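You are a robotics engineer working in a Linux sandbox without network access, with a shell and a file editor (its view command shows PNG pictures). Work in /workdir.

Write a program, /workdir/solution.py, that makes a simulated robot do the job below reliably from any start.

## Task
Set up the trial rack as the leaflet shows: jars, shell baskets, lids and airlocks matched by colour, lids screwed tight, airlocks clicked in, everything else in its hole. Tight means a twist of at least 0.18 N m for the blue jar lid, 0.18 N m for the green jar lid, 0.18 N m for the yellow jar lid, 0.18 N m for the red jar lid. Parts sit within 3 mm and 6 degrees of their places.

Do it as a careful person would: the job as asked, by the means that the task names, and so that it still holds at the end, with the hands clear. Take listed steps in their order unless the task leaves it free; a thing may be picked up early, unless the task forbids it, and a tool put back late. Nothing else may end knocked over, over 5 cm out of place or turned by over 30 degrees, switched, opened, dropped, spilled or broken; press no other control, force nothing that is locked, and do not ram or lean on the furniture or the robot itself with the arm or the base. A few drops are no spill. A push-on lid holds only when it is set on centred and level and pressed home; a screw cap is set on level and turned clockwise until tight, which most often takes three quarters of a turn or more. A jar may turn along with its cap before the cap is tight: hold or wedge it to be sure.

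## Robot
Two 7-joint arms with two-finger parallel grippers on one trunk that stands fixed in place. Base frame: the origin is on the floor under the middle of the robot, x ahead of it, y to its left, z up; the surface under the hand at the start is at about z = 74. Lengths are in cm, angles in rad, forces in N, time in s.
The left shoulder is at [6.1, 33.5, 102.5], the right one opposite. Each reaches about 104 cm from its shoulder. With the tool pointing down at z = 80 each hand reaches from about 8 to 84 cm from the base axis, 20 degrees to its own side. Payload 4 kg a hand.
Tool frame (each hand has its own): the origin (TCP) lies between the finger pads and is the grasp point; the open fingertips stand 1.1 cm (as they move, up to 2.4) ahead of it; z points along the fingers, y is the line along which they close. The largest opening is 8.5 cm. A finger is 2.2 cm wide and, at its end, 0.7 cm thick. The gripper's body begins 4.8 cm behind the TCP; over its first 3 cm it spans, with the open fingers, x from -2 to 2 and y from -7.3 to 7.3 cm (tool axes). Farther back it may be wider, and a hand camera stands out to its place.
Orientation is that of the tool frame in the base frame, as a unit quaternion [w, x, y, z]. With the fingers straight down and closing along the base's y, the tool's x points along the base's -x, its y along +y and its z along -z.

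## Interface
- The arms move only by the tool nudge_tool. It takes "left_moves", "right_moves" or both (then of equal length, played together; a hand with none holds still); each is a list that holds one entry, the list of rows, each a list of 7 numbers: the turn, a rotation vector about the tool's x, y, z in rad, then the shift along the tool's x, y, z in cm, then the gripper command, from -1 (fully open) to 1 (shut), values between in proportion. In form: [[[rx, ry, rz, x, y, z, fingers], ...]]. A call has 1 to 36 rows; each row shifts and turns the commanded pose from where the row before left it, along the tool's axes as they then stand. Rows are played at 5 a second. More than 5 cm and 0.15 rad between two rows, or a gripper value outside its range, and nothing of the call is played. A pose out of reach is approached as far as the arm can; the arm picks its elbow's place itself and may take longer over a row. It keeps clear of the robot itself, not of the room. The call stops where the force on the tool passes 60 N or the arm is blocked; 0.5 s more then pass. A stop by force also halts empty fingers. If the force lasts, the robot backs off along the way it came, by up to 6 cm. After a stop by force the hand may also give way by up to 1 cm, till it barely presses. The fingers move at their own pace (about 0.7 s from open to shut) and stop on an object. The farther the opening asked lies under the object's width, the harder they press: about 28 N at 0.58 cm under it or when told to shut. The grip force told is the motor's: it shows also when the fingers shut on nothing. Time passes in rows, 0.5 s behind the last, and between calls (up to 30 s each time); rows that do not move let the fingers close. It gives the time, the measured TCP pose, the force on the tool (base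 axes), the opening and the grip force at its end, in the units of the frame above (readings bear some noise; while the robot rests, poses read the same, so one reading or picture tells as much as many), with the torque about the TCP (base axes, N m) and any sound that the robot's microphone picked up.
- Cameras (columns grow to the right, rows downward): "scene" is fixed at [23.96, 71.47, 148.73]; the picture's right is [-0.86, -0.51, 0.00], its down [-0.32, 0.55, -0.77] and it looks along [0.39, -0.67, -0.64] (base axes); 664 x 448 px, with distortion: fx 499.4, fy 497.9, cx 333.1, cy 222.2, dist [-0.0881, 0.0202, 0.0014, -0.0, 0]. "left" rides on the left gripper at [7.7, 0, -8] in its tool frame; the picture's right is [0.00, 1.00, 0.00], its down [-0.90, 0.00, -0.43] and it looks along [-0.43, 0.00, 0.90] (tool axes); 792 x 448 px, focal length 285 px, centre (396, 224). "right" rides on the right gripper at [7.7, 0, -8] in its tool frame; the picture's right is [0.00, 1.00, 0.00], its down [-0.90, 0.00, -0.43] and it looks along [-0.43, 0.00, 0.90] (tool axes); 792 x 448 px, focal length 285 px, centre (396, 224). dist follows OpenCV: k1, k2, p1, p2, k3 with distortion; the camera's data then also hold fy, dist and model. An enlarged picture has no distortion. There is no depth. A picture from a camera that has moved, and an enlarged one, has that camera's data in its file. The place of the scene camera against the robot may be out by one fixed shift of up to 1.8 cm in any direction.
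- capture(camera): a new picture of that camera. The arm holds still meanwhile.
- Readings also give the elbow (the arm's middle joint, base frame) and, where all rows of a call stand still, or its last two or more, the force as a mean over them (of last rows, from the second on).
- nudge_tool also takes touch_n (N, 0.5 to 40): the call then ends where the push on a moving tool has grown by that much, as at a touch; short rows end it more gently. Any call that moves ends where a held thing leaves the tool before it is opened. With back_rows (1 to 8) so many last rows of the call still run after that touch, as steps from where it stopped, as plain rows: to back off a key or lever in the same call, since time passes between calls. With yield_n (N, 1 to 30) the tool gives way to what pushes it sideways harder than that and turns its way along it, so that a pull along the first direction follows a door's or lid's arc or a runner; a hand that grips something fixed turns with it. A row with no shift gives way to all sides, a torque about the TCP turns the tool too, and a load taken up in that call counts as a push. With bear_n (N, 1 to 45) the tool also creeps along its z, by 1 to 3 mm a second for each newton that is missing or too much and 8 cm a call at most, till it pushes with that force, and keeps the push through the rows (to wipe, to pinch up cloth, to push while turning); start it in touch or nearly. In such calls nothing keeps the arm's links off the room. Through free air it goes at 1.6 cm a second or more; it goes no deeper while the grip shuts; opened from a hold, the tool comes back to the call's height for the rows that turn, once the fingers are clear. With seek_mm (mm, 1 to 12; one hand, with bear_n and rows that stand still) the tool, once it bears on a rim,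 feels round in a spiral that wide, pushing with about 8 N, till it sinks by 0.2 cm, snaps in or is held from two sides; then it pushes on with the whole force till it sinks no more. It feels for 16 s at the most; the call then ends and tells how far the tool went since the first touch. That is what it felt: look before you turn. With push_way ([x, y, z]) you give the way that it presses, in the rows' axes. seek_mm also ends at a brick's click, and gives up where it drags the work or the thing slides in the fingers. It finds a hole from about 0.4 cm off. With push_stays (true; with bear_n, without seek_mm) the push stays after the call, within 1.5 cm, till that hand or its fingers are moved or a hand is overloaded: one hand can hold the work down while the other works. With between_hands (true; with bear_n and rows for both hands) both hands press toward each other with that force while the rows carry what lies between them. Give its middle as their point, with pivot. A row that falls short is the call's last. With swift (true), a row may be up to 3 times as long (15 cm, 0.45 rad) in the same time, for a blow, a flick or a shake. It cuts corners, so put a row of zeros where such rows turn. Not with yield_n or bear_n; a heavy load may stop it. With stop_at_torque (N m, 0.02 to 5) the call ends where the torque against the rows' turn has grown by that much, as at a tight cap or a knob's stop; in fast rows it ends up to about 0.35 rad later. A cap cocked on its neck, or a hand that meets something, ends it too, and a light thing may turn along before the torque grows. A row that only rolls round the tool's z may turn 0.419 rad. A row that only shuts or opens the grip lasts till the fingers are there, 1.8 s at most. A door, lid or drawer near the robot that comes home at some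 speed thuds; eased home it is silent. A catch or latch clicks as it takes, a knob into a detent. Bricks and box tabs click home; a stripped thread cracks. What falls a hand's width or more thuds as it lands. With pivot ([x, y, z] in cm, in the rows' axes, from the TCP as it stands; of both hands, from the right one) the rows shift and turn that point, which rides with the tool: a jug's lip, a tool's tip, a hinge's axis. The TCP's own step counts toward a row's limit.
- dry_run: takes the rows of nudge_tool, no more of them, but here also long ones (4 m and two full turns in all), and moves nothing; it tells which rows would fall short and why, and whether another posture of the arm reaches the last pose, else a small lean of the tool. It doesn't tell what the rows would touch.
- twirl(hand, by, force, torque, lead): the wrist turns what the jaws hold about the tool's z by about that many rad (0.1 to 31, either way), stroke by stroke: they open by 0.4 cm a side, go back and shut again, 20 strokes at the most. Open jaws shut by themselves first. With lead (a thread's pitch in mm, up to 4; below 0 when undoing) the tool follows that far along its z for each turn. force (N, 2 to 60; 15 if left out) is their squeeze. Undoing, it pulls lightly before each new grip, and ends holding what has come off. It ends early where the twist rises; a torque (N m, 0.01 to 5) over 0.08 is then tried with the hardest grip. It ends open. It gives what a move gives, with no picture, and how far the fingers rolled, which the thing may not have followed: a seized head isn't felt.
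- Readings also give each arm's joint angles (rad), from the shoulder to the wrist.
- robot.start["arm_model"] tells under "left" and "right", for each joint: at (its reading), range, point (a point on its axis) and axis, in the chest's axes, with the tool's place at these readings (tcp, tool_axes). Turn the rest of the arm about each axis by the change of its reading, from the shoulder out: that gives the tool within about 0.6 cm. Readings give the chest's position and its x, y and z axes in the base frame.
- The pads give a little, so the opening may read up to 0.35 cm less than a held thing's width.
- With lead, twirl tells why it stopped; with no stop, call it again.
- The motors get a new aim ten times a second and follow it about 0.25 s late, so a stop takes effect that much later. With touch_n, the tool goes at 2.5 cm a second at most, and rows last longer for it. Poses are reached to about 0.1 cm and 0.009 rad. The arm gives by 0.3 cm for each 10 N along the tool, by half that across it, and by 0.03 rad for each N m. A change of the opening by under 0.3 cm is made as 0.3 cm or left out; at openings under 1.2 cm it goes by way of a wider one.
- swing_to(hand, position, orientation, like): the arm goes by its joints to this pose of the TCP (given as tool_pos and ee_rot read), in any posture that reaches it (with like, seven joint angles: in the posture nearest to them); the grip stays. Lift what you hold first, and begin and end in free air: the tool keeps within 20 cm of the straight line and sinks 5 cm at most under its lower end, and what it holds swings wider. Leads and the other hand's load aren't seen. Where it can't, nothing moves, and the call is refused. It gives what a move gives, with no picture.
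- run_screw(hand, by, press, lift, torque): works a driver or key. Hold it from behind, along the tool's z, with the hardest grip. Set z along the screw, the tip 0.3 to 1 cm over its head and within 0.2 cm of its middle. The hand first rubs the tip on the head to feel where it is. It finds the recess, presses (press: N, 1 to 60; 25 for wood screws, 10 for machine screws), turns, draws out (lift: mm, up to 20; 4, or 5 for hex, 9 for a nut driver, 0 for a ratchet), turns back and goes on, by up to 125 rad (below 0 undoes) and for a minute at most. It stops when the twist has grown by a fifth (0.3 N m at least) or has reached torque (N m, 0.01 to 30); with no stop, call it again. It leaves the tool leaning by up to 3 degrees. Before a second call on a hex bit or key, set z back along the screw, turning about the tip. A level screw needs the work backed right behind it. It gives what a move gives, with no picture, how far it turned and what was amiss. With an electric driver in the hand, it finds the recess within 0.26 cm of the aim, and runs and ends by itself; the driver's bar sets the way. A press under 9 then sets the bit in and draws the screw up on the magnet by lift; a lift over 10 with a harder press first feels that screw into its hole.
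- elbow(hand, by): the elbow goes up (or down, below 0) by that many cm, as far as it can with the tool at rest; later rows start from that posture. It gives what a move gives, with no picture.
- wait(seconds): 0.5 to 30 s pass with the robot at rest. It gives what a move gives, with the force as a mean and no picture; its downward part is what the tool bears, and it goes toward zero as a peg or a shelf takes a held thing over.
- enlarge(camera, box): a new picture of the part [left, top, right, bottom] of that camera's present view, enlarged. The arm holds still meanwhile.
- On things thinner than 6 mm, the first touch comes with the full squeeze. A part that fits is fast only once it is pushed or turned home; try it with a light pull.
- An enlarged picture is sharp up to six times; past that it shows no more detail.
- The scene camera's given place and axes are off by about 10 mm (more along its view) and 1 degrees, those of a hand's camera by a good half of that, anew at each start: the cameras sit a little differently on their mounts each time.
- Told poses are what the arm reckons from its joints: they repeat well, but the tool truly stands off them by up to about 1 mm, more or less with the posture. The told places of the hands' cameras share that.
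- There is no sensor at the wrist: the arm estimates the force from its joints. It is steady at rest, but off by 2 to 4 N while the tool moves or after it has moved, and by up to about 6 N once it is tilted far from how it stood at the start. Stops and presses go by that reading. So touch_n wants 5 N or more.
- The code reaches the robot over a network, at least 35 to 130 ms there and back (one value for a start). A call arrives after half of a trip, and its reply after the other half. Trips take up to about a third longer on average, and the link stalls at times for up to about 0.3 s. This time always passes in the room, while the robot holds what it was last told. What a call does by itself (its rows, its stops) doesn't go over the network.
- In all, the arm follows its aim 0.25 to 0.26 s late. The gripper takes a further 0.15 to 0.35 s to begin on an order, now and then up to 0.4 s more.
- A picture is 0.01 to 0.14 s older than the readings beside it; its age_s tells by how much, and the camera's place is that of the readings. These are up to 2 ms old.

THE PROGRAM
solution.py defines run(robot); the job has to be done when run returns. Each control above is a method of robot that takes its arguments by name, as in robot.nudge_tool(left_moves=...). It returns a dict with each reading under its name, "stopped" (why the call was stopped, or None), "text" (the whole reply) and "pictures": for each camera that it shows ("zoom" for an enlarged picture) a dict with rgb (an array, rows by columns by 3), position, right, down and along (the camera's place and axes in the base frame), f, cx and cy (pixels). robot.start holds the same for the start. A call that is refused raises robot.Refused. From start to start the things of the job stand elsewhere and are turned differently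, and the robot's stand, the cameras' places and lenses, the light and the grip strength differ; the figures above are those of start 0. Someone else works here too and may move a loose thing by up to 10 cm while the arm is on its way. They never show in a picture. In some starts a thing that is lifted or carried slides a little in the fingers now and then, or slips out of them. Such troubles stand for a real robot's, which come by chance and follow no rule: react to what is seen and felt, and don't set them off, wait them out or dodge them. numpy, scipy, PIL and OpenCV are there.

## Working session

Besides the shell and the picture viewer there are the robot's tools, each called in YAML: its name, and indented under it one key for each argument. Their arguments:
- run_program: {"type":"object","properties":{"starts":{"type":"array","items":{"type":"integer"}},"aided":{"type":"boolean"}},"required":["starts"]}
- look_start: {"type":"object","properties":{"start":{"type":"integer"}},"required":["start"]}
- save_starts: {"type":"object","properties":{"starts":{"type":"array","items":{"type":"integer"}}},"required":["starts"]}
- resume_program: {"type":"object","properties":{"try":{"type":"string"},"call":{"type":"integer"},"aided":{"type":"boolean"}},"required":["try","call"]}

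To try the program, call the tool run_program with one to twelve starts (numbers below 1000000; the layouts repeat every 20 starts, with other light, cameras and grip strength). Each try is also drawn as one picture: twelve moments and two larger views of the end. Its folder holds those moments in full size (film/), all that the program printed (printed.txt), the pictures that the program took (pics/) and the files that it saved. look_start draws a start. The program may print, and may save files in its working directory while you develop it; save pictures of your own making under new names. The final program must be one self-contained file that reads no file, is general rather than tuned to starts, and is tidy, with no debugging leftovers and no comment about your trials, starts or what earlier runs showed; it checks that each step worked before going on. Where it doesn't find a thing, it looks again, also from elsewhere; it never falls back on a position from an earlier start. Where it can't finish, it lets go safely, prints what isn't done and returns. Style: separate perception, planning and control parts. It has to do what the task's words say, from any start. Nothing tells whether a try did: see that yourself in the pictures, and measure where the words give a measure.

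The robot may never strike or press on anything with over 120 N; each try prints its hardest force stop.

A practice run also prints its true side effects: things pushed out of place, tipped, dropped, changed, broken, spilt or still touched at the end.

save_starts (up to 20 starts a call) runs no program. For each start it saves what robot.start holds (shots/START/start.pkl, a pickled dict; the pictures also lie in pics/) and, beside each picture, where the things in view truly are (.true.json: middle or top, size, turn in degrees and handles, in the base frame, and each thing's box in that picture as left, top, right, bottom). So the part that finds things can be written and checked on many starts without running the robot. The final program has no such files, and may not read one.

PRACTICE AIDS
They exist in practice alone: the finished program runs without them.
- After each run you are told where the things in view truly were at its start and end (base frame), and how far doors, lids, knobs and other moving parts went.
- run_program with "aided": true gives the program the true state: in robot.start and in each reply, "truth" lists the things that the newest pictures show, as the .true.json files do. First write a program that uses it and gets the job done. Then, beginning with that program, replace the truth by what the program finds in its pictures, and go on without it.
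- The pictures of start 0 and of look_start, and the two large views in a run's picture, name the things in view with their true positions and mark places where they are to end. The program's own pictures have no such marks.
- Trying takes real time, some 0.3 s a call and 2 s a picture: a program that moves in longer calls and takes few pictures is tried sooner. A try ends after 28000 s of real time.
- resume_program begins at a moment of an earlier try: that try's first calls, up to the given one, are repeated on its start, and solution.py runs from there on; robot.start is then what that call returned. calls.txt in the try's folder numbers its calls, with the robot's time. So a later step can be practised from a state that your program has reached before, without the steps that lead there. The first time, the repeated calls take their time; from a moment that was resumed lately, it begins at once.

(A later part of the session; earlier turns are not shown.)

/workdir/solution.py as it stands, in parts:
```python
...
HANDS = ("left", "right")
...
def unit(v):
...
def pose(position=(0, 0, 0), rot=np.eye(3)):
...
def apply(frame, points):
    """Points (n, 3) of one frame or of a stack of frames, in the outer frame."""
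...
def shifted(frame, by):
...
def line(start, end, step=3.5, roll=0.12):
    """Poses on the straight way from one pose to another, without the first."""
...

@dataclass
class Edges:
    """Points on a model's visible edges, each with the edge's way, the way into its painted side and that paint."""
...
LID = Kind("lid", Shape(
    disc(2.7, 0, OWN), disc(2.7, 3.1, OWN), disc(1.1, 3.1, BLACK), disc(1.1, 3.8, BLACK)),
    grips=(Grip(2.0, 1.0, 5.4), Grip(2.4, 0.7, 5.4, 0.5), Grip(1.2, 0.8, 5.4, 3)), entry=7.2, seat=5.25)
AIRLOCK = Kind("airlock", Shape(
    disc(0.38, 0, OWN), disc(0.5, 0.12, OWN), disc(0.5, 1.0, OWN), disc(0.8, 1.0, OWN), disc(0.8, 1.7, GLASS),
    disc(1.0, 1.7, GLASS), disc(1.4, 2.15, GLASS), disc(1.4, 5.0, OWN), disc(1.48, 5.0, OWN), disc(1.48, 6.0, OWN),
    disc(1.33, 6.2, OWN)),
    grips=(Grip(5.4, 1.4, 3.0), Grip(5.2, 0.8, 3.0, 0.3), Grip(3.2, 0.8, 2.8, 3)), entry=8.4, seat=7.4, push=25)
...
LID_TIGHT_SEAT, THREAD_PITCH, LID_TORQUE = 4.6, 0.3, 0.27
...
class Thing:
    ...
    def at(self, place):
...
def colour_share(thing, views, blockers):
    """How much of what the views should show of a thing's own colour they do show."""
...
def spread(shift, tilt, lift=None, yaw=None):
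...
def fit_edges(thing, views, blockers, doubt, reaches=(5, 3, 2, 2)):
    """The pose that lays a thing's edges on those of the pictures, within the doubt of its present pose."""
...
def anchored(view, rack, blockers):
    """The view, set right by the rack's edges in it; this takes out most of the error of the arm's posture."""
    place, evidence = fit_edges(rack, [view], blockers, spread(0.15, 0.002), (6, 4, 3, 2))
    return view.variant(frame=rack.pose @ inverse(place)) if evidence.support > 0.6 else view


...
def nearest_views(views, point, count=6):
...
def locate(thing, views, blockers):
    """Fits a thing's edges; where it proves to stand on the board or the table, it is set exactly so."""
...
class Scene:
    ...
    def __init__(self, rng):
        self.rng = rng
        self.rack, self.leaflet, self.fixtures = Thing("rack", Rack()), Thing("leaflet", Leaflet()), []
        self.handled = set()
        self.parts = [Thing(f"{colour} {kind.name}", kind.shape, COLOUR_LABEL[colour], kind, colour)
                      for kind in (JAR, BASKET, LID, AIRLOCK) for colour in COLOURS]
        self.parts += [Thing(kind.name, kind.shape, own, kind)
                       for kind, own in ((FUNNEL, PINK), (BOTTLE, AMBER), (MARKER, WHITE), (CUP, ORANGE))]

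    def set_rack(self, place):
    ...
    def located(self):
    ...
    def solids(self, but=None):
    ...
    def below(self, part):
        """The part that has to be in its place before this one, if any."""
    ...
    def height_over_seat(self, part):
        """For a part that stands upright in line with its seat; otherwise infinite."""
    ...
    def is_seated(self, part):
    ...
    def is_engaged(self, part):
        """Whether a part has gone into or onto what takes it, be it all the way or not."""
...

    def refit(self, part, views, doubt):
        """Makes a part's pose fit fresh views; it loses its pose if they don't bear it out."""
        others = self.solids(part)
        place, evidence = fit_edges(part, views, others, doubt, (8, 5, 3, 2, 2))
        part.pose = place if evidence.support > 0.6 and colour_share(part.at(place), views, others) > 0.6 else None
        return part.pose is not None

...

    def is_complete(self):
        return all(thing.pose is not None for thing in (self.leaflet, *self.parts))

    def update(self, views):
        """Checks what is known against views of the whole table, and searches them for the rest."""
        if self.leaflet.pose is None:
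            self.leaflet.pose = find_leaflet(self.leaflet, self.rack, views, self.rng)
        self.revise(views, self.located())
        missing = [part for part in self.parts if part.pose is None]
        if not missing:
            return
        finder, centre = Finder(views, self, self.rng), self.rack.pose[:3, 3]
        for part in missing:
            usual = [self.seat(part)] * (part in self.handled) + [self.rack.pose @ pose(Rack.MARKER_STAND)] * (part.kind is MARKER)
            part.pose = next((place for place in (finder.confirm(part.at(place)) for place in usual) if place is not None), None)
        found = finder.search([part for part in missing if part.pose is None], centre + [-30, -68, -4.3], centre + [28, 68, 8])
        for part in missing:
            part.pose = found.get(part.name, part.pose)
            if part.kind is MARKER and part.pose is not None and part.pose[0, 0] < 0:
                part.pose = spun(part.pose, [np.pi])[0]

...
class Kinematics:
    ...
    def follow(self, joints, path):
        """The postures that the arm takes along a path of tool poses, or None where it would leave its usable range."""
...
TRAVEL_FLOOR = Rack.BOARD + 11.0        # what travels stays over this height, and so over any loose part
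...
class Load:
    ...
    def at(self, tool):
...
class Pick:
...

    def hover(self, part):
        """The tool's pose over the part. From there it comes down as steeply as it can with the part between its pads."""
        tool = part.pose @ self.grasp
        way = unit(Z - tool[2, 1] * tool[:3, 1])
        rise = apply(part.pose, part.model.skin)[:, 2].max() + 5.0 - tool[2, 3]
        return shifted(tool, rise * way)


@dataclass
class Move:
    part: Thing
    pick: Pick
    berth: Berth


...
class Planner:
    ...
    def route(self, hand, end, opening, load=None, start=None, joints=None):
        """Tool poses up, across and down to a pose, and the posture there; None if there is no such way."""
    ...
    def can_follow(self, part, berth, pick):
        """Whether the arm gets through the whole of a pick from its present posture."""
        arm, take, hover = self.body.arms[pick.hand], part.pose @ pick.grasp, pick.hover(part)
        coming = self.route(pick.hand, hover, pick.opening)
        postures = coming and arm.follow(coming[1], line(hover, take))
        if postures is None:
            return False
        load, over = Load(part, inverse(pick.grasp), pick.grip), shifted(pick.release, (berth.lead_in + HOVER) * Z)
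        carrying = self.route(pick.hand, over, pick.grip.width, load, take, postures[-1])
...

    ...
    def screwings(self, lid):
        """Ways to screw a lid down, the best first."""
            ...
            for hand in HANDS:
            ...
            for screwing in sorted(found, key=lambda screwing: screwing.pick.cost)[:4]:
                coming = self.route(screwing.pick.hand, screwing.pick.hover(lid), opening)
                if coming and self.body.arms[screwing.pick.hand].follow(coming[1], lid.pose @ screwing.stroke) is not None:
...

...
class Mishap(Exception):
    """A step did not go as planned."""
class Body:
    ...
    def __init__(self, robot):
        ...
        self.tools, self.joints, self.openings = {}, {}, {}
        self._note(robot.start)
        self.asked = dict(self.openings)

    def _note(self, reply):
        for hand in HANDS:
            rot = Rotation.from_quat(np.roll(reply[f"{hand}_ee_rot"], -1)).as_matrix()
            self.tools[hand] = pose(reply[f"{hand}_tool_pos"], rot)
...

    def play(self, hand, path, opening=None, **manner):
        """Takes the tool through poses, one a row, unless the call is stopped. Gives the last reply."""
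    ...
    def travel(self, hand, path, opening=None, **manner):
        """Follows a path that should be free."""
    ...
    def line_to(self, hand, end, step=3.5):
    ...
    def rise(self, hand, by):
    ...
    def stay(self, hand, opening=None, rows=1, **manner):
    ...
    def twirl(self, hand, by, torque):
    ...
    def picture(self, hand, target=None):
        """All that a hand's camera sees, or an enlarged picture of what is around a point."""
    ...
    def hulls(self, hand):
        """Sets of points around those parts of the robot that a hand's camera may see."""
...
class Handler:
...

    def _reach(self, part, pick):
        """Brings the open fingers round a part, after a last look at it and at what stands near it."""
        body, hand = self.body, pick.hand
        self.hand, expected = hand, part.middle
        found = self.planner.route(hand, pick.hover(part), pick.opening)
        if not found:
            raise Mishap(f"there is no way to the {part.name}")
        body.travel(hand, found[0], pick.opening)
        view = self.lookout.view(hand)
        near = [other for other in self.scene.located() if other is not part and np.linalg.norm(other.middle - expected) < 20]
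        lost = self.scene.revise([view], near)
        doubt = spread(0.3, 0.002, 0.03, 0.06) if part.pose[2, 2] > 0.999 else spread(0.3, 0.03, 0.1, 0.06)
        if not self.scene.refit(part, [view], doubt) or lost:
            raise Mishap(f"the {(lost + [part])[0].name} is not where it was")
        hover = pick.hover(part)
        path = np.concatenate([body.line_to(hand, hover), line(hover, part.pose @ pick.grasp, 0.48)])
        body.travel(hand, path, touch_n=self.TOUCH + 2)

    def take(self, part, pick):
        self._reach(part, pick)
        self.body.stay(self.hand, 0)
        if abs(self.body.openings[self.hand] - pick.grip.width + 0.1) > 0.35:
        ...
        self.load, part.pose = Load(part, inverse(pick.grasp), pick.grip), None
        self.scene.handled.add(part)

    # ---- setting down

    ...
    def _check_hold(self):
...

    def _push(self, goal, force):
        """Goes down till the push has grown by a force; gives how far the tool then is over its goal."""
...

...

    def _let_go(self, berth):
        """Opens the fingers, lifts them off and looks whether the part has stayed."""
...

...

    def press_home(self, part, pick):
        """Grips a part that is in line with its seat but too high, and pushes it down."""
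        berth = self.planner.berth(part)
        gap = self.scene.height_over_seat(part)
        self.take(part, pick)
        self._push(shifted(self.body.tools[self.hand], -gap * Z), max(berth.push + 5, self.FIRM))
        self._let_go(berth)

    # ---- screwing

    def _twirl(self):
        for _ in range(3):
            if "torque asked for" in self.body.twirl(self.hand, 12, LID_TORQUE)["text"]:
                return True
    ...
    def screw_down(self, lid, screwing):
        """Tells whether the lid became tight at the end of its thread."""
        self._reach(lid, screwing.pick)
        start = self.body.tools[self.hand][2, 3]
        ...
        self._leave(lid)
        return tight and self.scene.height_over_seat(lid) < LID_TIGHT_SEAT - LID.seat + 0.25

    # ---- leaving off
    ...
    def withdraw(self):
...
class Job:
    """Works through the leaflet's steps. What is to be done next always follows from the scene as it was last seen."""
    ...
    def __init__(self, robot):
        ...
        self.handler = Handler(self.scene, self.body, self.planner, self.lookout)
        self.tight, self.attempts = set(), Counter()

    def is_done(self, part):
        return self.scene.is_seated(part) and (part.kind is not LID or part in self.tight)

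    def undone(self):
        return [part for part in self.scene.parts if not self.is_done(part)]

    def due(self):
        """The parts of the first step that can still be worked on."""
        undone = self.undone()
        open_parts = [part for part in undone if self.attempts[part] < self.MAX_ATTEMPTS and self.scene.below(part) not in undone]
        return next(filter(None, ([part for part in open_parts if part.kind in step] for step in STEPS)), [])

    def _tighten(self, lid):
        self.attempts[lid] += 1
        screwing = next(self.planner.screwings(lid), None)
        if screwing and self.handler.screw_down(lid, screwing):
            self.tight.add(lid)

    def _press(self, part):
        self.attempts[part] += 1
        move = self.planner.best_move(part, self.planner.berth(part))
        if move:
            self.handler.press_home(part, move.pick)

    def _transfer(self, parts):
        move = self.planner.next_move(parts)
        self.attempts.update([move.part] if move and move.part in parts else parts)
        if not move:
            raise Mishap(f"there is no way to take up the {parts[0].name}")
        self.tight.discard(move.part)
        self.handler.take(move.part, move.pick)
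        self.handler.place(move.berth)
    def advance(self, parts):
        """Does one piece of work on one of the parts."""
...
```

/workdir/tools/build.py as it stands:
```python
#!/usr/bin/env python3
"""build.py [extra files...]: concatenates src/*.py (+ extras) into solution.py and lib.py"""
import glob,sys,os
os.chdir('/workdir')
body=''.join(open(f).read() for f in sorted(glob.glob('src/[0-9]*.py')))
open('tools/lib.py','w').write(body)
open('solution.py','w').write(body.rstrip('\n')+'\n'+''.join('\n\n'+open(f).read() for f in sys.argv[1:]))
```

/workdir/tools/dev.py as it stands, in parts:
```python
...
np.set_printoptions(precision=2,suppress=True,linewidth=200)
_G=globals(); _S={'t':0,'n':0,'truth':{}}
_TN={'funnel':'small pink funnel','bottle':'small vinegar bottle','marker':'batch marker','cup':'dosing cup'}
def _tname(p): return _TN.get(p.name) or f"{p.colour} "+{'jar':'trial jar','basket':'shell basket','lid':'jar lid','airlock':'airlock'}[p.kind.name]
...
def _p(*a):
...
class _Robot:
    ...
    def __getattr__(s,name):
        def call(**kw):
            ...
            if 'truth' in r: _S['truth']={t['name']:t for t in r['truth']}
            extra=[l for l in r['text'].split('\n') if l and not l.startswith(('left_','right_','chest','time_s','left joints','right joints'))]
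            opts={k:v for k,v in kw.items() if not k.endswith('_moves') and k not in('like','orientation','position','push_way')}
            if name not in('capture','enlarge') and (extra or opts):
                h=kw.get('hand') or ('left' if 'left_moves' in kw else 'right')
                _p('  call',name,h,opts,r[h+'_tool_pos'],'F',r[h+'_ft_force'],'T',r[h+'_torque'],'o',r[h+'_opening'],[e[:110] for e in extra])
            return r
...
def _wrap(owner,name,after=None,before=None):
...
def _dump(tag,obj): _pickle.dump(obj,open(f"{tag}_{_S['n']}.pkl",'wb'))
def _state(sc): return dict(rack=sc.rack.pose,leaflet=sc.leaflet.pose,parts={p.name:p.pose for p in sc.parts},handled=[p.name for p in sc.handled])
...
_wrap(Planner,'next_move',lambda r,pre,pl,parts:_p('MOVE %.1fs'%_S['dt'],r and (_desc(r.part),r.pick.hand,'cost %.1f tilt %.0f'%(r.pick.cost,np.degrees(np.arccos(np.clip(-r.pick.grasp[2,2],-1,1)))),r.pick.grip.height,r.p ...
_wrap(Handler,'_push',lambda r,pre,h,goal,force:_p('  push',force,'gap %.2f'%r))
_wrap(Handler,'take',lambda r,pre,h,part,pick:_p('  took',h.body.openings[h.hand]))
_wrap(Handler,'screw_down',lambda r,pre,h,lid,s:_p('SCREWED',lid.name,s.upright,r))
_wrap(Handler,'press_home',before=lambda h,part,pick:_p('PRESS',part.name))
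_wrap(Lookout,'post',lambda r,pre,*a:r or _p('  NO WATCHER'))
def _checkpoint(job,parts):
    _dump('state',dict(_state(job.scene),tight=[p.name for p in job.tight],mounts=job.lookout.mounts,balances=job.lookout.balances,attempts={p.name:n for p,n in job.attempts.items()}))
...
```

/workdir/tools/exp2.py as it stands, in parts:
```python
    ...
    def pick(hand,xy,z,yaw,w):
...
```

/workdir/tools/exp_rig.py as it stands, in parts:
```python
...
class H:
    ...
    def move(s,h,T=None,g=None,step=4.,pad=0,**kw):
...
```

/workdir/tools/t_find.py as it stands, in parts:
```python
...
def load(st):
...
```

View /tmp/m.png

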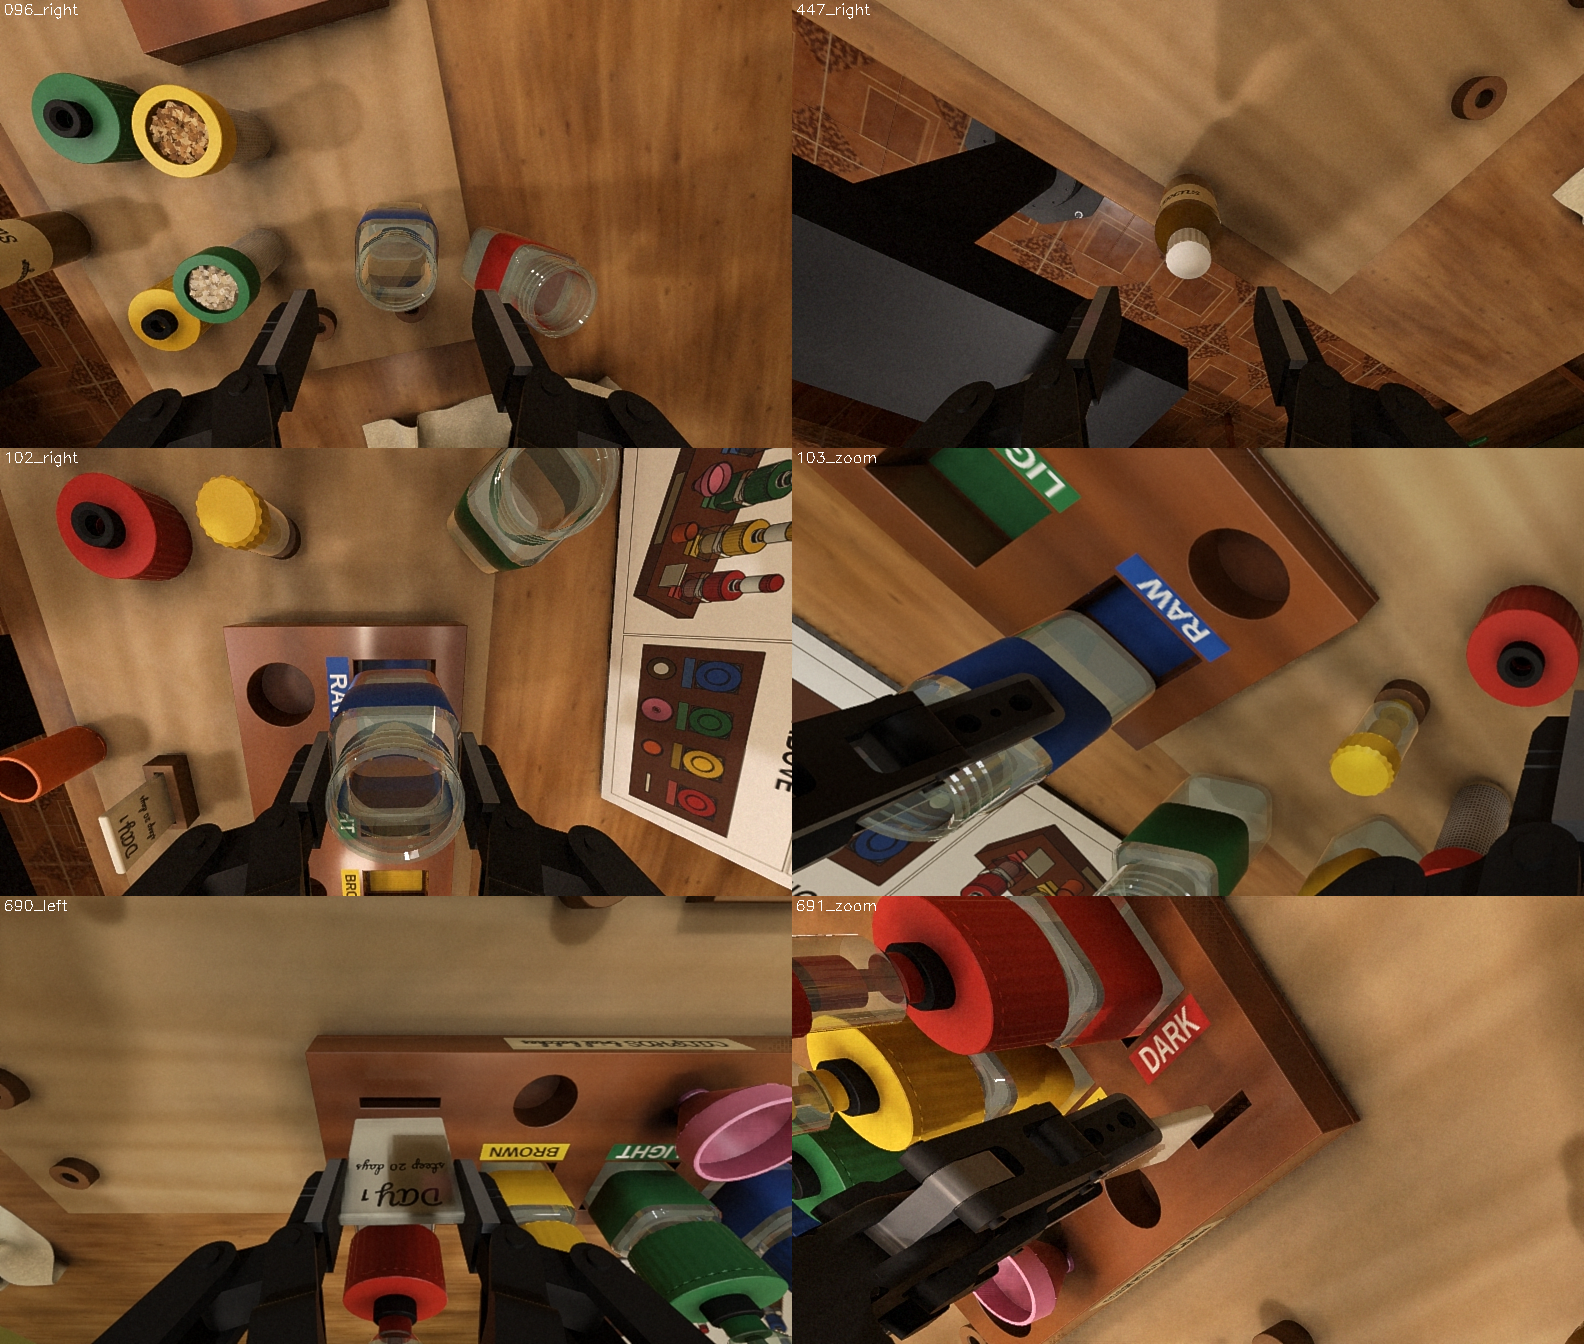

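```bash
cd /workdir && cat > tools/ed.py <<'EOF'
def sub(f,a,b,n=1):
    import glob
    f=glob.glob(f'/workdir/src/{f}*.py')[0] if '/' not in f else f
    s=open(f).read(); assert s.count(a)>=1,(f,a); assert n==0 or s.count(a)==1,('many',f,a); open(f,'w').write(s.replace(a,b))
def between(f,a,b,new):
    """replace from a up to (not including) b; b=None: to the end"""
    import glob
    f=glob.glob(f'/workdir/src/{f}*.py')[0] if '/' not in f else f
    s=open(f).read(); i=s.index(a); j=len(s) if b is None else s.index(b,i); open(f,'w').write(s[:i]+new+s[j:])
EOF
cd tools && python3 - <<'EOF'
from ed import *
sub('30','''    place, evidence = fit_edges(rack, [view], blockers, spread(0.15, 0.002), (6, 4, 3, 2))
''','''    place, evidence = fit_edges(rack, [view], [other for other in blockers if other.kind], spread(0.15, 0.002), (6, 4, 3, 2))
''')
sub('30','''        self.handled = set()
''','''        self.handled, self.fastened = set(), set()         # the latter: lids that are tight, airlocks that have clicked
''')
between('30','    def refit(self','    def is_complete','''    def is_done(self, part):
        return self.is_seated(part) and (part in self.fastened or part.kind not in (LID, AIRLOCK))

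    def is_covered(self, part):
        return any(self.below(other) is part and self.is_engaged(other) for other in self.parts)

    def refit(self, part, views, doubt):
        """Makes a part's pose fit fresh views; it loses its pose if they don't bear it out."""
        others = self.solids(part)
        place, evidence = fit_edges(part, views, others, doubt, (8, 5, 3, 2, 2))
        share = colour_share(part.at(place), views, others)
        part.pose = place if evidence.support > 0.6 and (share > 0.55 or evidence.fitting > 100) else None
        return part.pose is not None

    def revise(self, views, parts):
        """Holds the parts' poses against fresh views. Those that are not there lose their pose, and are returned."""
        lost = []
        for part in parts:
            seen_in, others = nearest_views(views, part.middle), self.solids(part)
            place, evidence = fit_edges(part, seen_in, others, spread(0.25, 0.01, 0.1, 0.03), (5, 3, 2))
            share = colour_share(part, seen_in, others)
            if (evidence.expected > 30 and evidence.support < 0.5 and share < 0.7) or (share < 0.3 and evidence.fitting < 50):
                lost.append(part)
            elif len(seen_in) > 2 and evidence.support > 0.75 and np.linalg.norm(part.at(place).middle - part.middle) > 0.3:
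                part.pose = locate(part.at(place), seen_in, others)[0]
        for part in lost:
            part.pose = None
        return lost

''')
sub('30','self.revise(views, self.located())','self.revise(views, [part for part in self.located() if not self.is_covered(part)])')
between('50','    def hover(self, part):','@dataclass\nclass Move','''    def hover(self, part):
        """The tool's pose over the part. From there it comes down as steeply as it can with the part between its pads."""
        tool = part.pose @ self.grasp
        way = unit(Z - tool[2, 1] * tool[:3, 1])
        height = max(apply(part.pose, part.model.skin)[:, 2].max() + 5.0, TRAVEL_FLOOR + 2.0)
        return shifted(tool, (height - tool[2, 3]) / way[2] * way)

    def lookout(self, part):
        """Beside the hover, where the camera sees more of the part's side."""
        hover = self.hover(part)
        return shifted(hover, 3.0 * hover[:3, 0] * [1, 1, 0])


''')
sub('50','''        coming = self.route(pick.hand, hover, pick.opening)
        postures = coming and arm.follow(coming[1], line(hover, take))
''','''        coming = self.route(pick.hand, pick.lookout(part), pick.opening)
        postures = coming and arm.follow(coming[1], [hover, *line(hover, take)])
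''')
sub('50','self.route(screwing.pick.hand, screwing.pick.hover(lid), opening)','self.route(screwing.pick.hand, screwing.pick.lookout(lid), opening)')
sub('60','''        self._note(robot.start)
''','''        self.snaps = 0
        self._note(robot.start)
''')
sub('60','''    def _note(self, reply):
''','''    def _note(self, reply):
        self.snaps += "snap" in reply["text"]
''')
between('60','    def _reach(self','    def take(self','''    def _reach(self, part, pick):
        """Brings the open fingers round a part, after a last look at it and at the loose parts near it."""
        scene, body, hand = self.scene, self.body, pick.hand
        self.hand = hand
        found = self.planner.route(hand, pick.lookout(part), pick.opening)
        if not found:
            raise Mishap(f"there is no way to the {part.name}")
        body.travel(hand, found[0], pick.opening)
        view = self.lookout.view(hand)
        lost = scene.revise([view], [other for other in scene.located() if other is not part and not scene.is_engaged(other)
                                     and np.linalg.norm(other.middle - part.middle) < 18])
        doubt = spread(0.3, 0.002, 0.03, 0.06) if part.pose[2, 2] > 0.999 else spread(0.3, 0.03, 0.1, 0.06)
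        if not scene.refit(part, [view], doubt) or lost:
            raise Mishap(f"the {(lost + [part])[0].name} is not where it was")
        hover = pick.hover(part)
        body.travel(hand, body.line_to(hand, hover))
        if body.play(hand, body.line_to(hand, part.pose @ pick.grasp, 0.48), touch_n=self.TOUCH + 2)["stopped"]:
            part.pose = None
            raise Mishap(f"the fingers met something on their way to the {part.name}")

''')
sub('60','''        self.scene.handled.add(part)
''','''        self.scene.handled.add(part)
        self.scene.fastened.discard(part)
''')
between('60','    def _push(self','    def _let_go','''    def _touch(self, goal):
        """Goes down till the load meets something; gives how far the tool then is over its goal."""
        self.body.play(self.hand, self.body.line_to(self.hand, shifted(goal, -1.5 * Z), 0.3), touch_n=self.TOUCH)
        self._check_hold()
        return self.body.tools[self.hand][2, 3] - goal[2, 3]

    def _bear(self, goal, force, **manner):
        """Presses straight down; gives how far the tool then is over its goal."""
        down = self.body.tools[self.hand][:3, :3].T @ -Z
        self.body.stay(self.hand, rows=6, bear_n=force, push_way=down.tolist(), **manner)
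        self._check_hold()
        return self.body.tools[self.hand][2, 3] - goal[2, 3]

    def _click_in(self, goal, force):
        snaps = self.body.snaps
        for extra in (0, 7):
            gap = self._bear(goal, force + extra)
            if self.body.snaps > snaps:
                self.scene.fastened.add(self.load.part)
                return 0
        return gap

    def _lower(self, goal, berth, feel):
        """Lowers the load; tells whether it went in. It may feel round for the hole where it meets the rim."""
        snaps, gap = self.body.snaps, self._touch(goal)
        if not berth.lead_in:
            return gap < 1.0
        if feel and gap > berth.lead_in - 0.3:
            gap = self._bear(goal, self.TOUCH + 3, seek_mm=4)
        if berth.push and self.body.snaps > snaps:
            self.scene.fastened.add(self.load.part)
            gap = 0
        elif berth.push and gap < berth.lead_in + 0.4:
            gap = self._click_in(goal, berth.push)
        elif 0.2 < gap < berth.lead_in - 0.4:
            gap = self._bear(goal, self.FIRM)
        return -0.6 < gap < max(0.4, berth.lead_in - 1.0)

''')
between('60','    def press_home','    # ---- screwing','''    def press_home(self, part, pick):
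        """Grips a part that is in line with its seat but not home, and pushes it down."""
        berth = self.planner.berth(part)
        gap = self.scene.height_over_seat(part)
        self.take(part, pick)
        goal = shifted(self.body.tools[self.hand], -gap * Z)
        if berth.push:
            self._click_in(goal, berth.push)
        else:
            self._bear(goal, self.FIRM)
        self._let_go(berth)

''')
sub('60','''        """Tells whether the lid became tight at the end of its thread."""
''','''        """Turns a lid till it is tight; that counts only at the end of its thread."""
''')
sub('60','''        return tight and self.scene.height_over_seat(lid) < LID_TIGHT_SEAT - LID.seat + 0.25
''','''        if tight and self.scene.height_over_seat(lid) < LID_TIGHT_SEAT - LID.seat + 0.25:
            self.scene.fastened.add(lid)
''')
between('70','        self.tight, self.attempts','    def due','''        self.attempts = Counter()

    def undone(self):
        return [part for part in self.scene.parts if not self.scene.is_done(part)]

''')
sub('70','''        if screwing and self.handler.screw_down(lid, screwing):
            self.tight.add(lid)
''','''        if screwing:
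            self.handler.screw_down(lid, screwing)
''')
sub('70','''        self.tight.discard(move.part)
''','')
d='/workdir/tools/dev.py'
sub(d,"_wrap(Handler,'_push',lambda r,pre,h,goal,force:_p('  push',force,'gap %.2f'%r))","_wrap(Handler,'_touch',lambda r,pre,h,goal:_p('  touch gap %.2f'%r))\n_wrap(Handler,'_bear',lambda r,pre,h,goal,f,**k:_p('  bear',f,k,'gap %.2f'%r))")
sub(d,"_p('SCREWED',lid.name,s.upright,r)","_p('SCREWED',lid.name,s.upright,lid in h.scene.fastened)")
sub(d,"            extra=[l for","            for p in r.get('pictures',{}).values(): p['index']=_S['pics']; _S['pics']+=1\n            extra=[l for")
sub(d,"_S={'t':0,'n':0,","_S={'t':0,'n':0,'pics':0,")
sub(d,"if name not in('capture','enlarge') and (extra or opts):","if name not in('capture','enlarge') and (extra or set(opts)-{'touch_n','hand'}):")
sub(d,"[e[:110] for e in extra])","['touch' if 'force on the tool changed' in e else e[:150] for e in extra])")
between(d,"def _checkpoint",None,'''_wrap(View,'__init__',lambda r,pre,v,hand,picture,balance,*a:v.__dict__.update(index=picture['index'],balance=balance))
_cases=[]
def _case(kind,views,**kw):
    _cases.append(dict(kind=kind,n=_S['n'],views=[(v.index,v.hand,v.balance,v.camera,v.tool,v.hulls.astype('f4')) for v in views],state=_state(_S['job'].scene),truth=_S['truth'],**kw))
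_wrap(_G,'fit_held',before=lambda th,tool,views,b,rng:_case('held',views,part=th.name,pose=th.pose,tool=tool))
_wrap(Scene,'refit',before=lambda sc,part,views,doubt:_case('refit',views,part=part.name,doubt=doubt))
_wrap(Scene,'update',before=lambda sc,views:_case('update',views))
_wrap(Job,'__init__',lambda r,pre,job,robot:_S.update(job=job))
def _checkpoint(job,parts):
    _dump('state',dict(_state(job.scene),fastened=[p.name for p in job.scene.fastened],mounts=job.lookout.mounts,balances=job.lookout.balances,attempts={p.name:n for p,n in job.attempts.items()},arm_model=job.body.robot.start['arm_model']))
    _pickle.dump(_cases,open('cases.pkl','wb'))
_wrap(Job,'advance',before=_checkpoint)
def _restore(robot,file):
    st=_pickle.load(open(file,'rb')); robot.start=dict(robot.start)
    robot.start['arm_model']=st.get('arm_model') or _pickle.load(open('/workdir/shots/0/start.pkl','rb'))['arm_model']
    job=Job(robot); sc=job.scene; sc.set_rack(st['rack']); sc.leaflet.pose=st['leaflet']
    for p in sc.parts:
        p.pose=st['parts'][p.name]
        if p.name in st['handled']: sc.handled.add(p)
        if p.name in st.get('fastened',st.get('tight')): sc.fastened.add(p)
    job.lookout.mounts,job.lookout.balances=st['mounts'],st['balances']; job.body.asked={h:1.4 for h in HANDS}
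    return job
_run=run
def run(robot):
    try:
        if robot.start['time_s']>1: resumed(_Robot(robot))
        else: _run(_Robot(robot))
    finally:
        _p('END cpu %.0f'%_time.process_time()); _pickle.dump(_cases,open('cases.pkl','wb'))
''')
EOF
cat > exp_lid.py <<'EOF'
def resumed(robot):
    job=_restore(robot,'/workdir/runs/011_start0/state_231.pkl'); sc=job.scene; H=job.handler; B=job.body
    P={p.name:p for p in sc.parts}
    def yaw(lid):
        B.picture(H.hand); _p('   TRUTH',_S['truth'].get(_tname(lid)))
    lid=P['green lid']; job.advance([lid])
    lean=next(s for s in job.planner.screwings(lid) if not s.upright)
    H.screw_down(lid,lean); yaw(lid)
    for name in ('green lid','blue lid'):
        lid=P[name]; H.withdraw()
        H._reach(lid,next(job.planner.screwings(lid)).pick); yaw(lid)
        for t in ((0.18,0.27,0.35) if name=='green lid' else (0.18,0.27,0.35,0.45,0.6,0.8,1.1,1.5)):
            B.twirl(H.hand,1.5,t); yaw(lid)
        if name=='green lid':
            for t in (0.1,0.18,0.25,0.35):
                B.twirl(H.hand,-0.4,t); yaw(lid)
        B.stay(H.hand,6.3); B.rise(H.hand,8)
EOF
cd .. && python3 tools/build.py tools/dev.py tools/exp_lid.py && python3 -c "
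import os; os.chdir('/tmp')
exec(open('/workdir/solution.py').read())"
```

```text
(no output)
```

resume_program:
  try: "011_start0"
  call: 231
  aided: true

```text
start 0: the program ran to its end; ended at 954 s after 96 calls; force stops 0; side effects: none; picture: runs/012_start0/film.png
truly, at the start (base frame, cm): blue trial jar middle [64.9, -31.4, 78.9], turned -2.0 degrees; blue shell basket middle [52.8, 35.5, 78.5], turned -124.0 degrees; green trial jar middle [68.5, 18.7, 78.9], turned 135.0 degrees; green shell basket middle [52.7, -36.4, 78.5], turned 172.0 degrees; yellow trial jar middle [63.0, 26.0, 78.9], turned -90.0 degrees; yellow shell basket middle [54.5, -28.0, 78.5], turned -90.0 degrees; red trial jar middle [71.3, -41.6, 78.5], turned -31.0 degrees; red shell basket middle [55.0, 26.0, 78.5], turned -90.0 degrees; small vinegar bottle middle [37.4, -31.7, 79.6], turned 88.0 degrees; small pink funnel middle [44.2, -11.6, 77.8], turned -45.0 degrees; dosing cup middle [37.4, 2.9, 77.2], turned 126.0 degrees; batch marker middle [44.0, -1.0, 77.9], turned -90.0 degrees; blue jar lid middle [41.9, 26.0, 76.8], turned 57.0 degrees; blue airlock middle [70.1, -49.9, 77.1], turned 175.0 degrees; green jar lid middle [45.7, -24.9, 76.8], turned -173.0 degrees; green airlock middle [62.8, 38.8, 78.0], turned -149.0 degrees
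truly, at the end (base frame, cm): blue trial jar middle [62.0, 7.7, 79.7], turned -3.0 degrees; blue shell basket middle [62.0, 7.6, 81.5], turned -127.0 degrees; green trial jar middle [62.0, -0.8, 79.7], turned 93.0 degrees; green shell basket middle [62.0, -0.8, 81.5], turned 172.0 degrees; yellow trial jar middle [61.9, -9.2, 79.7], turned -91.0 degrees; yellow shell basket middle [62.0, -9.2, 81.5], turned -92.0 degrees; red trial jar middle [61.9, -17.8, 79.7], turned 0.0 degrees; red shell basket middle [61.9, -17.9, 81.5], turned -91.0 degrees; small vinegar bottle middle [37.4, -31.7, 79.6], turned 87.0 degrees; small pink funnel middle [44.2, -11.6, 77.8], turned -45.0 degrees; dosing cup middle [37.4, 2.9, 77.2], turned 126.0 degrees; batch marker middle [44.0, -1.0, 77.9], turned -90.0 degrees; blue jar lid middle [62.0, 7.7, 84.4], turned -126.0 degrees; blue airlock middle [70.1, -49.9, 77.1], turned 175.0 degrees; green jar lid middle [62.0, -0.8, 84.5], turned 65.0 degrees; green airlock middle [62.8, 38.8, 78.0], turned -149.0 degrees
```

run_program:
  starts: [1,3,7,12,13,16]
  aided: true

```text
start 1: the program ran to its end; ended at 1594 s after 680 calls; force stops 0; side effects: none; picture: runs/013_start1/film.png
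truly, at the start (base frame, cm): blue trial jar middle [65.3, -22.6, 78.9], turned 83.0 degrees; blue shell basket middle [57.1, 43.5, 78.5], turned 39.0 degrees; green trial jar middle [65.9, 22.5, 78.9], turned -152.0 degrees; green shell basket middle [55.0, -31.0, 78.5], turned -90.0 degrees; yellow trial jar middle [73.2, 32.0, 78.2], turned 89.0 degrees; yellow shell basket middle [54.5, -23.0, 78.5], turned -90.0 degrees; red trial jar middle [63.0, -31.0, 78.9], turned -90.0 degrees; red shell basket middle [55.9, 35.9, 78.5], turned -119.0 degrees; small vinegar bottle middle [51.6, -41.6, 79.6], turned -28.0 degrees; small pink funnel middle [38.6, 1.5, 77.8], turned -159.0 degrees; dosing cup middle [37.8, 10.5, 77.2], turned -122.0 degrees; batch marker middle [44.0, 4.0, 77.9], turned -90.0 degrees; blue jar lid middle [43.7, 29.2, 76.8], turned 156.0 degrees; blue airlock middle [63.0, -39.0, 78.0], turned -90.0 degrees; green jar lid middle [41.8, -15.0, 76.8], turned -5.0 degrees; green airlock middle [63.0, 39.0, 78.0], turned -90.0 degrees
truly, at the end (base frame, cm): blue trial jar middle [62.6, -21.1, 78.9], turned 83.0 degrees; blue shell basket middle [57.1, 43.5, 78.5], turned 39.0 degrees; green trial jar middle [62.0, 4.2, 79.7], turned -180.0 degrees; green shell basket middle [62.0, 4.2, 81.5], turned -92.0 degrees; yellow trial jar middle [62.0, -4.3, 79.7], turned 90.0 degrees; yellow shell basket middle [62.0, -4.2, 81.5], turned -93.0 degrees; red trial jar middle [61.9, -12.7, 79.7], turned -89.0 degrees; red shell basket middle [61.9, -12.7, 81.5], turned -113.0 degrees; small vinegar bottle middle [54.5, 13.1, 80.4], turned -35.0 degrees; small pink funnel middle [54.6, 4.6, 78.8], turned -158.0 degrees; dosing cup middle [54.5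, -4.1, 78.0], turned -122.0 degrees; batch marker middle [54.6, -12.4, 78.7], turned -90.0 degrees; blue jar lid middle [43.7, 29.2, 76.8], turned 156.0 degrees; blue airlock middle [63.0, -39.0, 78.0], turned -90.0 degrees; green jar lid middle [62.0, 4.2, 84.4], turned 178.0 degrees; green airlock middle [62.0, 4.2, 88.4], turned -87.0 degrees
Looking again: the blue jar is not where it was.
Looking again: the blue jar is not where it was.
Looking again: the blue jar is not where it was.
Looking again: the blue jar is not where it was.
Looking again: the blue jar is not where it was.
Looking again: the blue jar is not where it was.
Looking again: the blue jar is not where it was.
Looking again: the yellow jar did not stay where it was put.
Not done: blue jar, blue basket, blue lid, blue airlock.

start 3: the program ran to its end; ended at 1810 s after 814 calls; force stops 0; side effects: none; picture: runs/013_start3/film.png
truly, at the start (base frame, cm): blue trial jar middle [63.0, -23.0, 78.9], turned -90.0 degrees; blue shell basket middle [53.3, 43.1, 78.5], turned 43.0 degrees; green trial jar middle [63.0, 23.0, 78.9], turned -90.0 degrees; green shell basket middle [55.0, -31.0, 78.5], turned -90.0 degrees; yellow trial jar middle [66.5, 30.4, 78.9], turned 55.0 degrees; yellow shell basket middle [53.4, -22.0, 78.5], turned 138.0 degrees; red trial jar middle [67.4, -32.8, 78.9], turned -156.0 degrees; red shell basket middle [55.0, 31.0, 78.5], turned -90.0 degrees; small vinegar bottle middle [40.1, -8.9, 79.6], turned -8.0 degrees; small pink funnel middle [37.2, 9.1, 77.8], turned -9.0 degrees; dosing cup middle [48.3, -1.2, 77.2], turned 81.0 degrees; batch marker middle [44.0, 4.0, 77.9], turned -90.0 degrees; blue jar lid middle [45.4, 26.8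, 76.8], turned -178.0 degrees; blue airlock middle [76.3, -42.9, 75.4], turned -87.0 degrees; green jar lid middle [38.0, -27.9, 76.8], turned 106.0 degrees; green airlock middle [70.1, 39.3, 77.1], turned 85.0 degrees
truly, at the end (base frame, cm): blue trial jar middle [63.0, -23.0, 78.9], turned -90.0 degrees; green trial jar middle [62.0, 4.3, 79.7], turned -89.0 degrees; yellow trial jar middle [62.1, -4.3, 79.7], turned 89.0 degrees; yellow shell basket middle [62.1, -4.2, 81.5], turned 134.0 degrees; red trial jar middle [62.1, -12.8, 79.7], turned 180.0 degrees; red shell basket middle [62.1, -12.8, 81.5], turned -88.0 degrees; small vinegar bottle middle [54.6, 13.0, 80.4], turned -7.0 degrees; small pink funnel middle [54.6, 4.5, 78.8], turned -1.0 degrees; dosing cup middle [54.6, -4.0, 78.0], turned 84.0 degrees; batch marker middle [54.6, -12.4, 78.7], turned -90.0 degrees; blue jar lid middle [45.4, 26.8, 76.8], turned -178.0 degrees; blue airlock middle [76.3, -42.9, 75.4], turned -87.0 degrees; green jar lid middle [62.0, 4.3, 84.4], turned -76.0 degrees; green airlock middle [62.0, 4.3, 88.4], turned 85.0 degrees; yellow jar lid middle [62.1, -4.3, 84.4], turned 85.0 degrees; yellow airlock middle [111.8, 28.8, 75.4], turned -96.0 degrees
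Looking again: the blue jar is not where it was.
Looking again: the blue jar is not where it was.
Looking again: the blue jar is not where it was.
Looking again: the blue jar is not where it was.
Looking again: the blue jar is not where it was.
Looking again: the blue jar is not where it was.
Looking again: the blue jar is not where it was.
Looking again: the yellow airlock did not stay where it was put.
Looking again: the yellow airlock is not to be seen.
Looking again: the yellow airlock is not to be seen.
Not done: blue jar, blue basket, blue lid, blue airlock, yellow airlock.

start 7: the program ran to its end; ended at 1766 s after 726 calls; force stops 0; side effects: none; picture: runs/013_start7/film.png
truly, at the start (base frame, cm): blue trial jar middle [74.1, -32.5, 78.9], turned -19.0 degrees; blue shell basket middle [62.7, 31.9, 78.5], turned 60.0 degrees; green trial jar middle [73.0, 13.0, 78.9], turned -90.0 degrees; green shell basket middle [64.2, -44.0, 78.5], turned 92.0 degrees; yellow trial jar middle [75.2, 22.6, 78.9], turned -52.0 degrees; yellow shell basket middle [64.5, -33.0, 78.5], turned -90.0 degrees; red trial jar middle [71.7, -42.3, 78.9], turned -28.0 degrees; red shell basket middle [65.0, 21.0, 78.5], turned -90.0 degrees; small vinegar bottle middle [56.7, -49.6, 79.6], turned 16.0 degrees; small pink funnel middle [48.6, -1.4, 77.8], turned 154.0 degrees; dosing cup middle [47.4, 6.9, 77.2], turned 176.0 degrees; batch marker middle [54.0, -6.0, 77.9], turned -90.0 degrees; blue jar lid middle [50.4, 23.8, 76.8], turned 124.0 degrees; blue airlock middle [73.0, -49.0, 78.0], turned -90.0 degrees; green jar lid middle [51.6, -29.6, 76.8], turned -80.0 degrees; green airlock middle [80.1, 33.1, 77.1], turned -107.0 degrees
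truly, at the end (base frame, cm): blue trial jar middle [72.1, 2.7, 79.7], turned -90.0 degrees; blue shell basket middle [72.0, 2.7, 81.5], turned 56.0 degrees; green trial jar middle [72.1, -5.8, 79.7], turned -91.0 degrees; green shell basket middle [72.1, -5.7, 81.5], turned 85.0 degrees; yellow trial jar middle [72.1, -14.3, 79.7], turned -91.0 degrees; yellow shell basket middle [72.0, -14.3, 81.5], turned -86.0 degrees; red trial jar middle [72.0, -22.7, 79.7], turned 0.0 degrees; red shell basket middle [72.1, -22.7, 81.5], turned -51.0 degrees; small vinegar bottle middle [64.6, 2.9, 80.4], turned 10.0 degrees; small pink funnel middle [64.7, -5.6, 78.8], turned 160.0 degrees; dosing cup middle [64.6, -14.0, 78.0], turned 176.0 degrees; batch marker middle [64.7, -22.4, 78.7], turned -90.0 degrees; blue jar lid middle [72.1, 2.7, 84.8], turned -80.0 degrees; blue airlock middle [72.1, 2.7, 88.7], turned -100.0 degrees; green jar lid middle [72.1, -5.8, 84.4], turned 115.0 degrees; green airlock middle [72.1, -5.8, 88.4], turned -110.0 degrees
Looking again: the red jar is not where it was.
Looking again: the left hand did not get through (it fell short).
Looking again: the left hand did not get through (it fell short).
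Looking again: the left hand did not get through (it fell short).
Looking again: the cup did not stay where it was put.
Not done: blue airlock.

start 12: the program ran to its end; ended at 1761 s after 706 calls; force stops 0; side effects: none; picture: runs/013_start12/film.png
truly, at the start (base frame, cm): blue trial jar middle [58.0, -13.0, 78.9], turned -90.0 degrees; blue shell basket middle [53.4, 50.7, 78.5], turned 124.0 degrees; green trial jar middle [63.4, 32.3, 78.9], turned -38.0 degrees; green shell basket middle [50.0, -21.0, 78.5], turned -90.0 degrees; yellow trial jar middle [60.2, 42.9, 78.9], turned -102.0 degrees; yellow shell basket middle [49.5, -13.0, 78.5], turned -90.0 degrees; red trial jar middle [58.0, -21.0, 78.9], turned -90.0 degrees; red shell basket middle [50.0, 41.0, 78.5], turned -90.0 degrees; small vinegar bottle middle [71.4, -17.8, 76.1], turned -87.0 degrees; small pink funnel middle [31.4, 9.2, 76.9], turned -33.0 degrees; dosing cup middle [33.7, 21.3, 77.2], turned 123.0 degrees; batch marker middle [39.0, 14.0, 77.9], turned -90.0 degrees; blue jar lid middle [43.0, 40.6, 76.8], turned 71.0 degrees; blue airlock middle [71.5, -27.4, 75.4], turned 98.0 degrees; green jar lid middle [30.6, -18.9, 76.5], turned -39.0 degrees; green airlock middle [62.8, 53.4, 78.0], turned 16.0 degrees
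truly, at the end (base frame, cm): blue trial jar middle [57.0, 22.8, 79.7], turned -89.0 degrees; blue shell basket middle [57.0, 22.8, 81.5], turned 130.0 degrees; green trial jar middle [56.9, 14.3, 79.7], turned 0.0 degrees; green shell basket middle [57.0, 14.3, 81.5], turned -85.0 degrees; yellow trial jar middle [56.9, 5.8, 79.7], turned -90.0 degrees; yellow shell basket middle [56.9, 5.8, 81.5], turned -86.0 degrees; red trial jar middle [57.0, -2.7, 79.7], turned -91.0 degrees; red shell basket middle [57.0, -2.7, 81.5], turned -99.0 degrees; small vinegar bottle middle [49.6, 23.0, 80.4], turned -56.0 degrees; small pink funnel middle [49.6, 14.4, 78.8], turned -35.0 degrees; dosing cup middle [49.7, 6.0, 78.0], turned 130.0 degrees; batch marker middle [49.0, -2.4, 80.9], turned -92.0 degrees; blue jar lid middle [57.0, 22.8, 84.4], turned -109.0 degrees; blue airlock middle [57.0, 22.8, 88.4], turned 175.0 degrees; green jar lid middle [56.9, 14.3, 84.4], turned 38.0 degrees; green airlock middle [56.9, 14.3, 88.4], turned 20.0 degrees
Looking again: the right hand did not get through (it fell short).
Looking again: the marker did not go in.
Looking again: the marker is not to be seen.
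Looking again: the marker is not to be seen.
Not done: marker.

start 13: the program ran to its end; ended at 1882 s after 797 calls; force stops 0; side effects: none; picture: runs/013_start13/film.png
truly, at the start (base frame, cm): blue trial jar middle [63.2, -18.9, 78.9], turned -112.0 degrees; blue shell basket middle [48.2, 46.1, 78.5], turned -135.0 degrees; green trial jar middle [58.0, 28.0, 78.9], turned -90.0 degrees; green shell basket middle [50.0, -26.0, 78.5], turned -90.0 degrees; yellow trial jar middle [58.0, 36.0, 78.9], turned -90.0 degrees; yellow shell basket middle [49.5, -18.0, 78.5], turned -90.0 degrees; red trial jar middle [58.0, -26.0, 78.9], turned -90.0 degrees; red shell basket middle [50.0, 36.0, 78.5], turned -90.0 degrees; small vinegar bottle middle [40.2, -11.0, 79.6], turned 124.0 degrees; small pink funnel middle [34.0, 5.9, 77.8], turned -3.0 degrees; dosing cup middle [68.8, 20.9, 75.7], turned 85.0 degrees; batch marker middle [39.0, 9.0, 77.9], turned -90.0 degrees; blue jar lid middle [40.9, 37.9, 76.8], turned -170.0 degrees; blue airlock middle [56.0, -31.6, 78.0], turned 89.0 degrees; green jar lid middle [37.0, -19.3, 76.8], turned 117.0 degrees; green airlock middle [70.9, 48.8, 75.4], turned -90.0 degrees
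truly, at the end (base frame, cm): blue trial jar middle [57.0, 17.8, 79.7], turned -90.0 degrees; blue shell basket middle [48.2, 46.1, 78.5], turned -135.0 degrees; green trial jar middle [57.0, 9.3, 79.7], turned -89.0 degrees; yellow trial jar middle [57.0, 0.8, 79.7], turned -91.0 degrees; yellow shell basket middle [57.0, 0.8, 81.5], turned -86.0 degrees; red trial jar middle [57.0, -7.8, 79.7], turned -90.0 degrees; red shell basket middle [57.1, -7.7, 81.5], turned -121.0 degrees; small vinegar bottle middle [49.6, 18.0, 80.4], turned 119.0 degrees; small pink funnel middle [49.7, 9.5, 78.8], turned 2.0 degrees; dosing cup middle [49.6, 1.0, 78.0], turned -132.0 degrees; batch marker middle [49.6, -7.4, 78.7], turned -90.0 degrees; blue jar lid middle [40.9, 37.9, 76.8], turned -170.0 degrees; blue airlock middle [56.0, -31.6, 78.0], turned 89.0 degrees; green jar lid middle [57.0, 9.3, 84.4], turned -60.0 degrees; green airlock middle [57.0, 9.3, 88.4], turned -86.0 degrees; yellow jar lid middle [57.0, 0.8, 84.4], turned 150.0 degrees
Looking again: the right hand did not get through (it fell short).
Looking again: the left hand did not get through (stopped in row 5 (left hand): the held thing left the tool; the commanded pose is now the measured one).
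Looking again: the blue jar is not to be seen.
Looking again: the blue jar is not to be seen.
Looking again: the left hand did not get through (it fell short).
Not done: blue jar, blue basket, blue lid, blue airlock.

start 16: the program ran to its end; ended at 1611 s after 673 calls; force stops 0; side effects: none; picture: runs/013_start16/film.png
truly, at the start (base frame, cm): blue trial jar middle [66.0, -33.3, 76.5], turned -5.0 degrees; blue shell basket middle [37.8, 33.1, 78.5], turned -102.0 degrees; green trial jar middle [55.0, 11.7, 78.9], turned -101.0 degrees; green shell basket middle [42.9, -42.7, 78.5], turned -101.0 degrees; yellow trial jar middle [53.0, 21.0, 78.9], turned -90.0 degrees; yellow shell basket middle [44.5, -33.0, 78.5], turned -90.0 degrees; red trial jar middle [54.1, -40.9, 78.9], turned -5.0 degrees; red shell basket middle [38.9, 23.6, 78.5], turned 106.0 degrees; small vinegar bottle middle [28.8, -25.5, 79.6], turned 153.0 degrees; small pink funnel middle [31.5, -14.9, 77.8], turned -14.0 degrees; dosing cup middle [30.9, 7.8, 77.2], turned -167.0 degrees; batch marker middle [34.0, -6.0, 77.9], turned -90.0 degrees; blue jar lid middle [30.0, 26.9, 76.8], turned -128.0 degrees; blue airlock middle [55.4, -52.0, 78.0], turned 114.0 degrees; green jar lid middle [36.0, -33.0, 76.8], turned -90.0 degrees; green airlock middle [53.8, 33.3, 78.0], turned 115.0 degrees
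truly, at the end (base frame, cm): blue trial jar middle [52.0, 2.8, 79.9], turned -90.0 degrees; blue shell basket middle [37.8, 33.1, 78.5], turned -102.0 degrees; green trial jar middle [52.0, -5.7, 79.7], turned -90.0 degrees; green shell basket middle [52.1, -5.7, 81.5], turned -101.0 degrees; yellow trial jar middle [52.0, -14.3, 79.7], turned -90.0 degrees; yellow shell basket middle [52.1, -14.3, 81.5], turned -89.0 degrees; red trial jar middle [52.1, -22.8, 79.7], turned 0.0 degrees; red shell basket middle [52.1, -22.9, 81.5], turned 101.0 degrees; small vinegar bottle middle [44.5, 3.0, 80.4], turned 151.0 degrees; small pink funnel middle [44.6, -5.4, 78.8], turned -14.0 degrees; dosing cup middle [44.7, -13.9, 78.0], turned -168.0 degrees; batch marker middle [44.6, -22.6, 78.7], turned -90.0 degrees; blue jar lid middle [30.0, 26.9, 76.8], turned -128.0 degrees; blue airlock middle [55.4, -52.0, 78.0], turned 114.0 degrees; green jar lid middle [52.0, -5.7, 84.4], turned 92.0 degrees; green airlock middle [52.0, -5.7, 88.4], turned 123.0 degrees
Looking again: the blue jar did not stay where it was put.
Looking again: the blue jar did not stay where it was put.
Looking again: the blue jar is not to be seen.
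Looking again: the blue jar is not to be seen.
Not done: blue jar, blue basket, blue lid, blue airlock.
```

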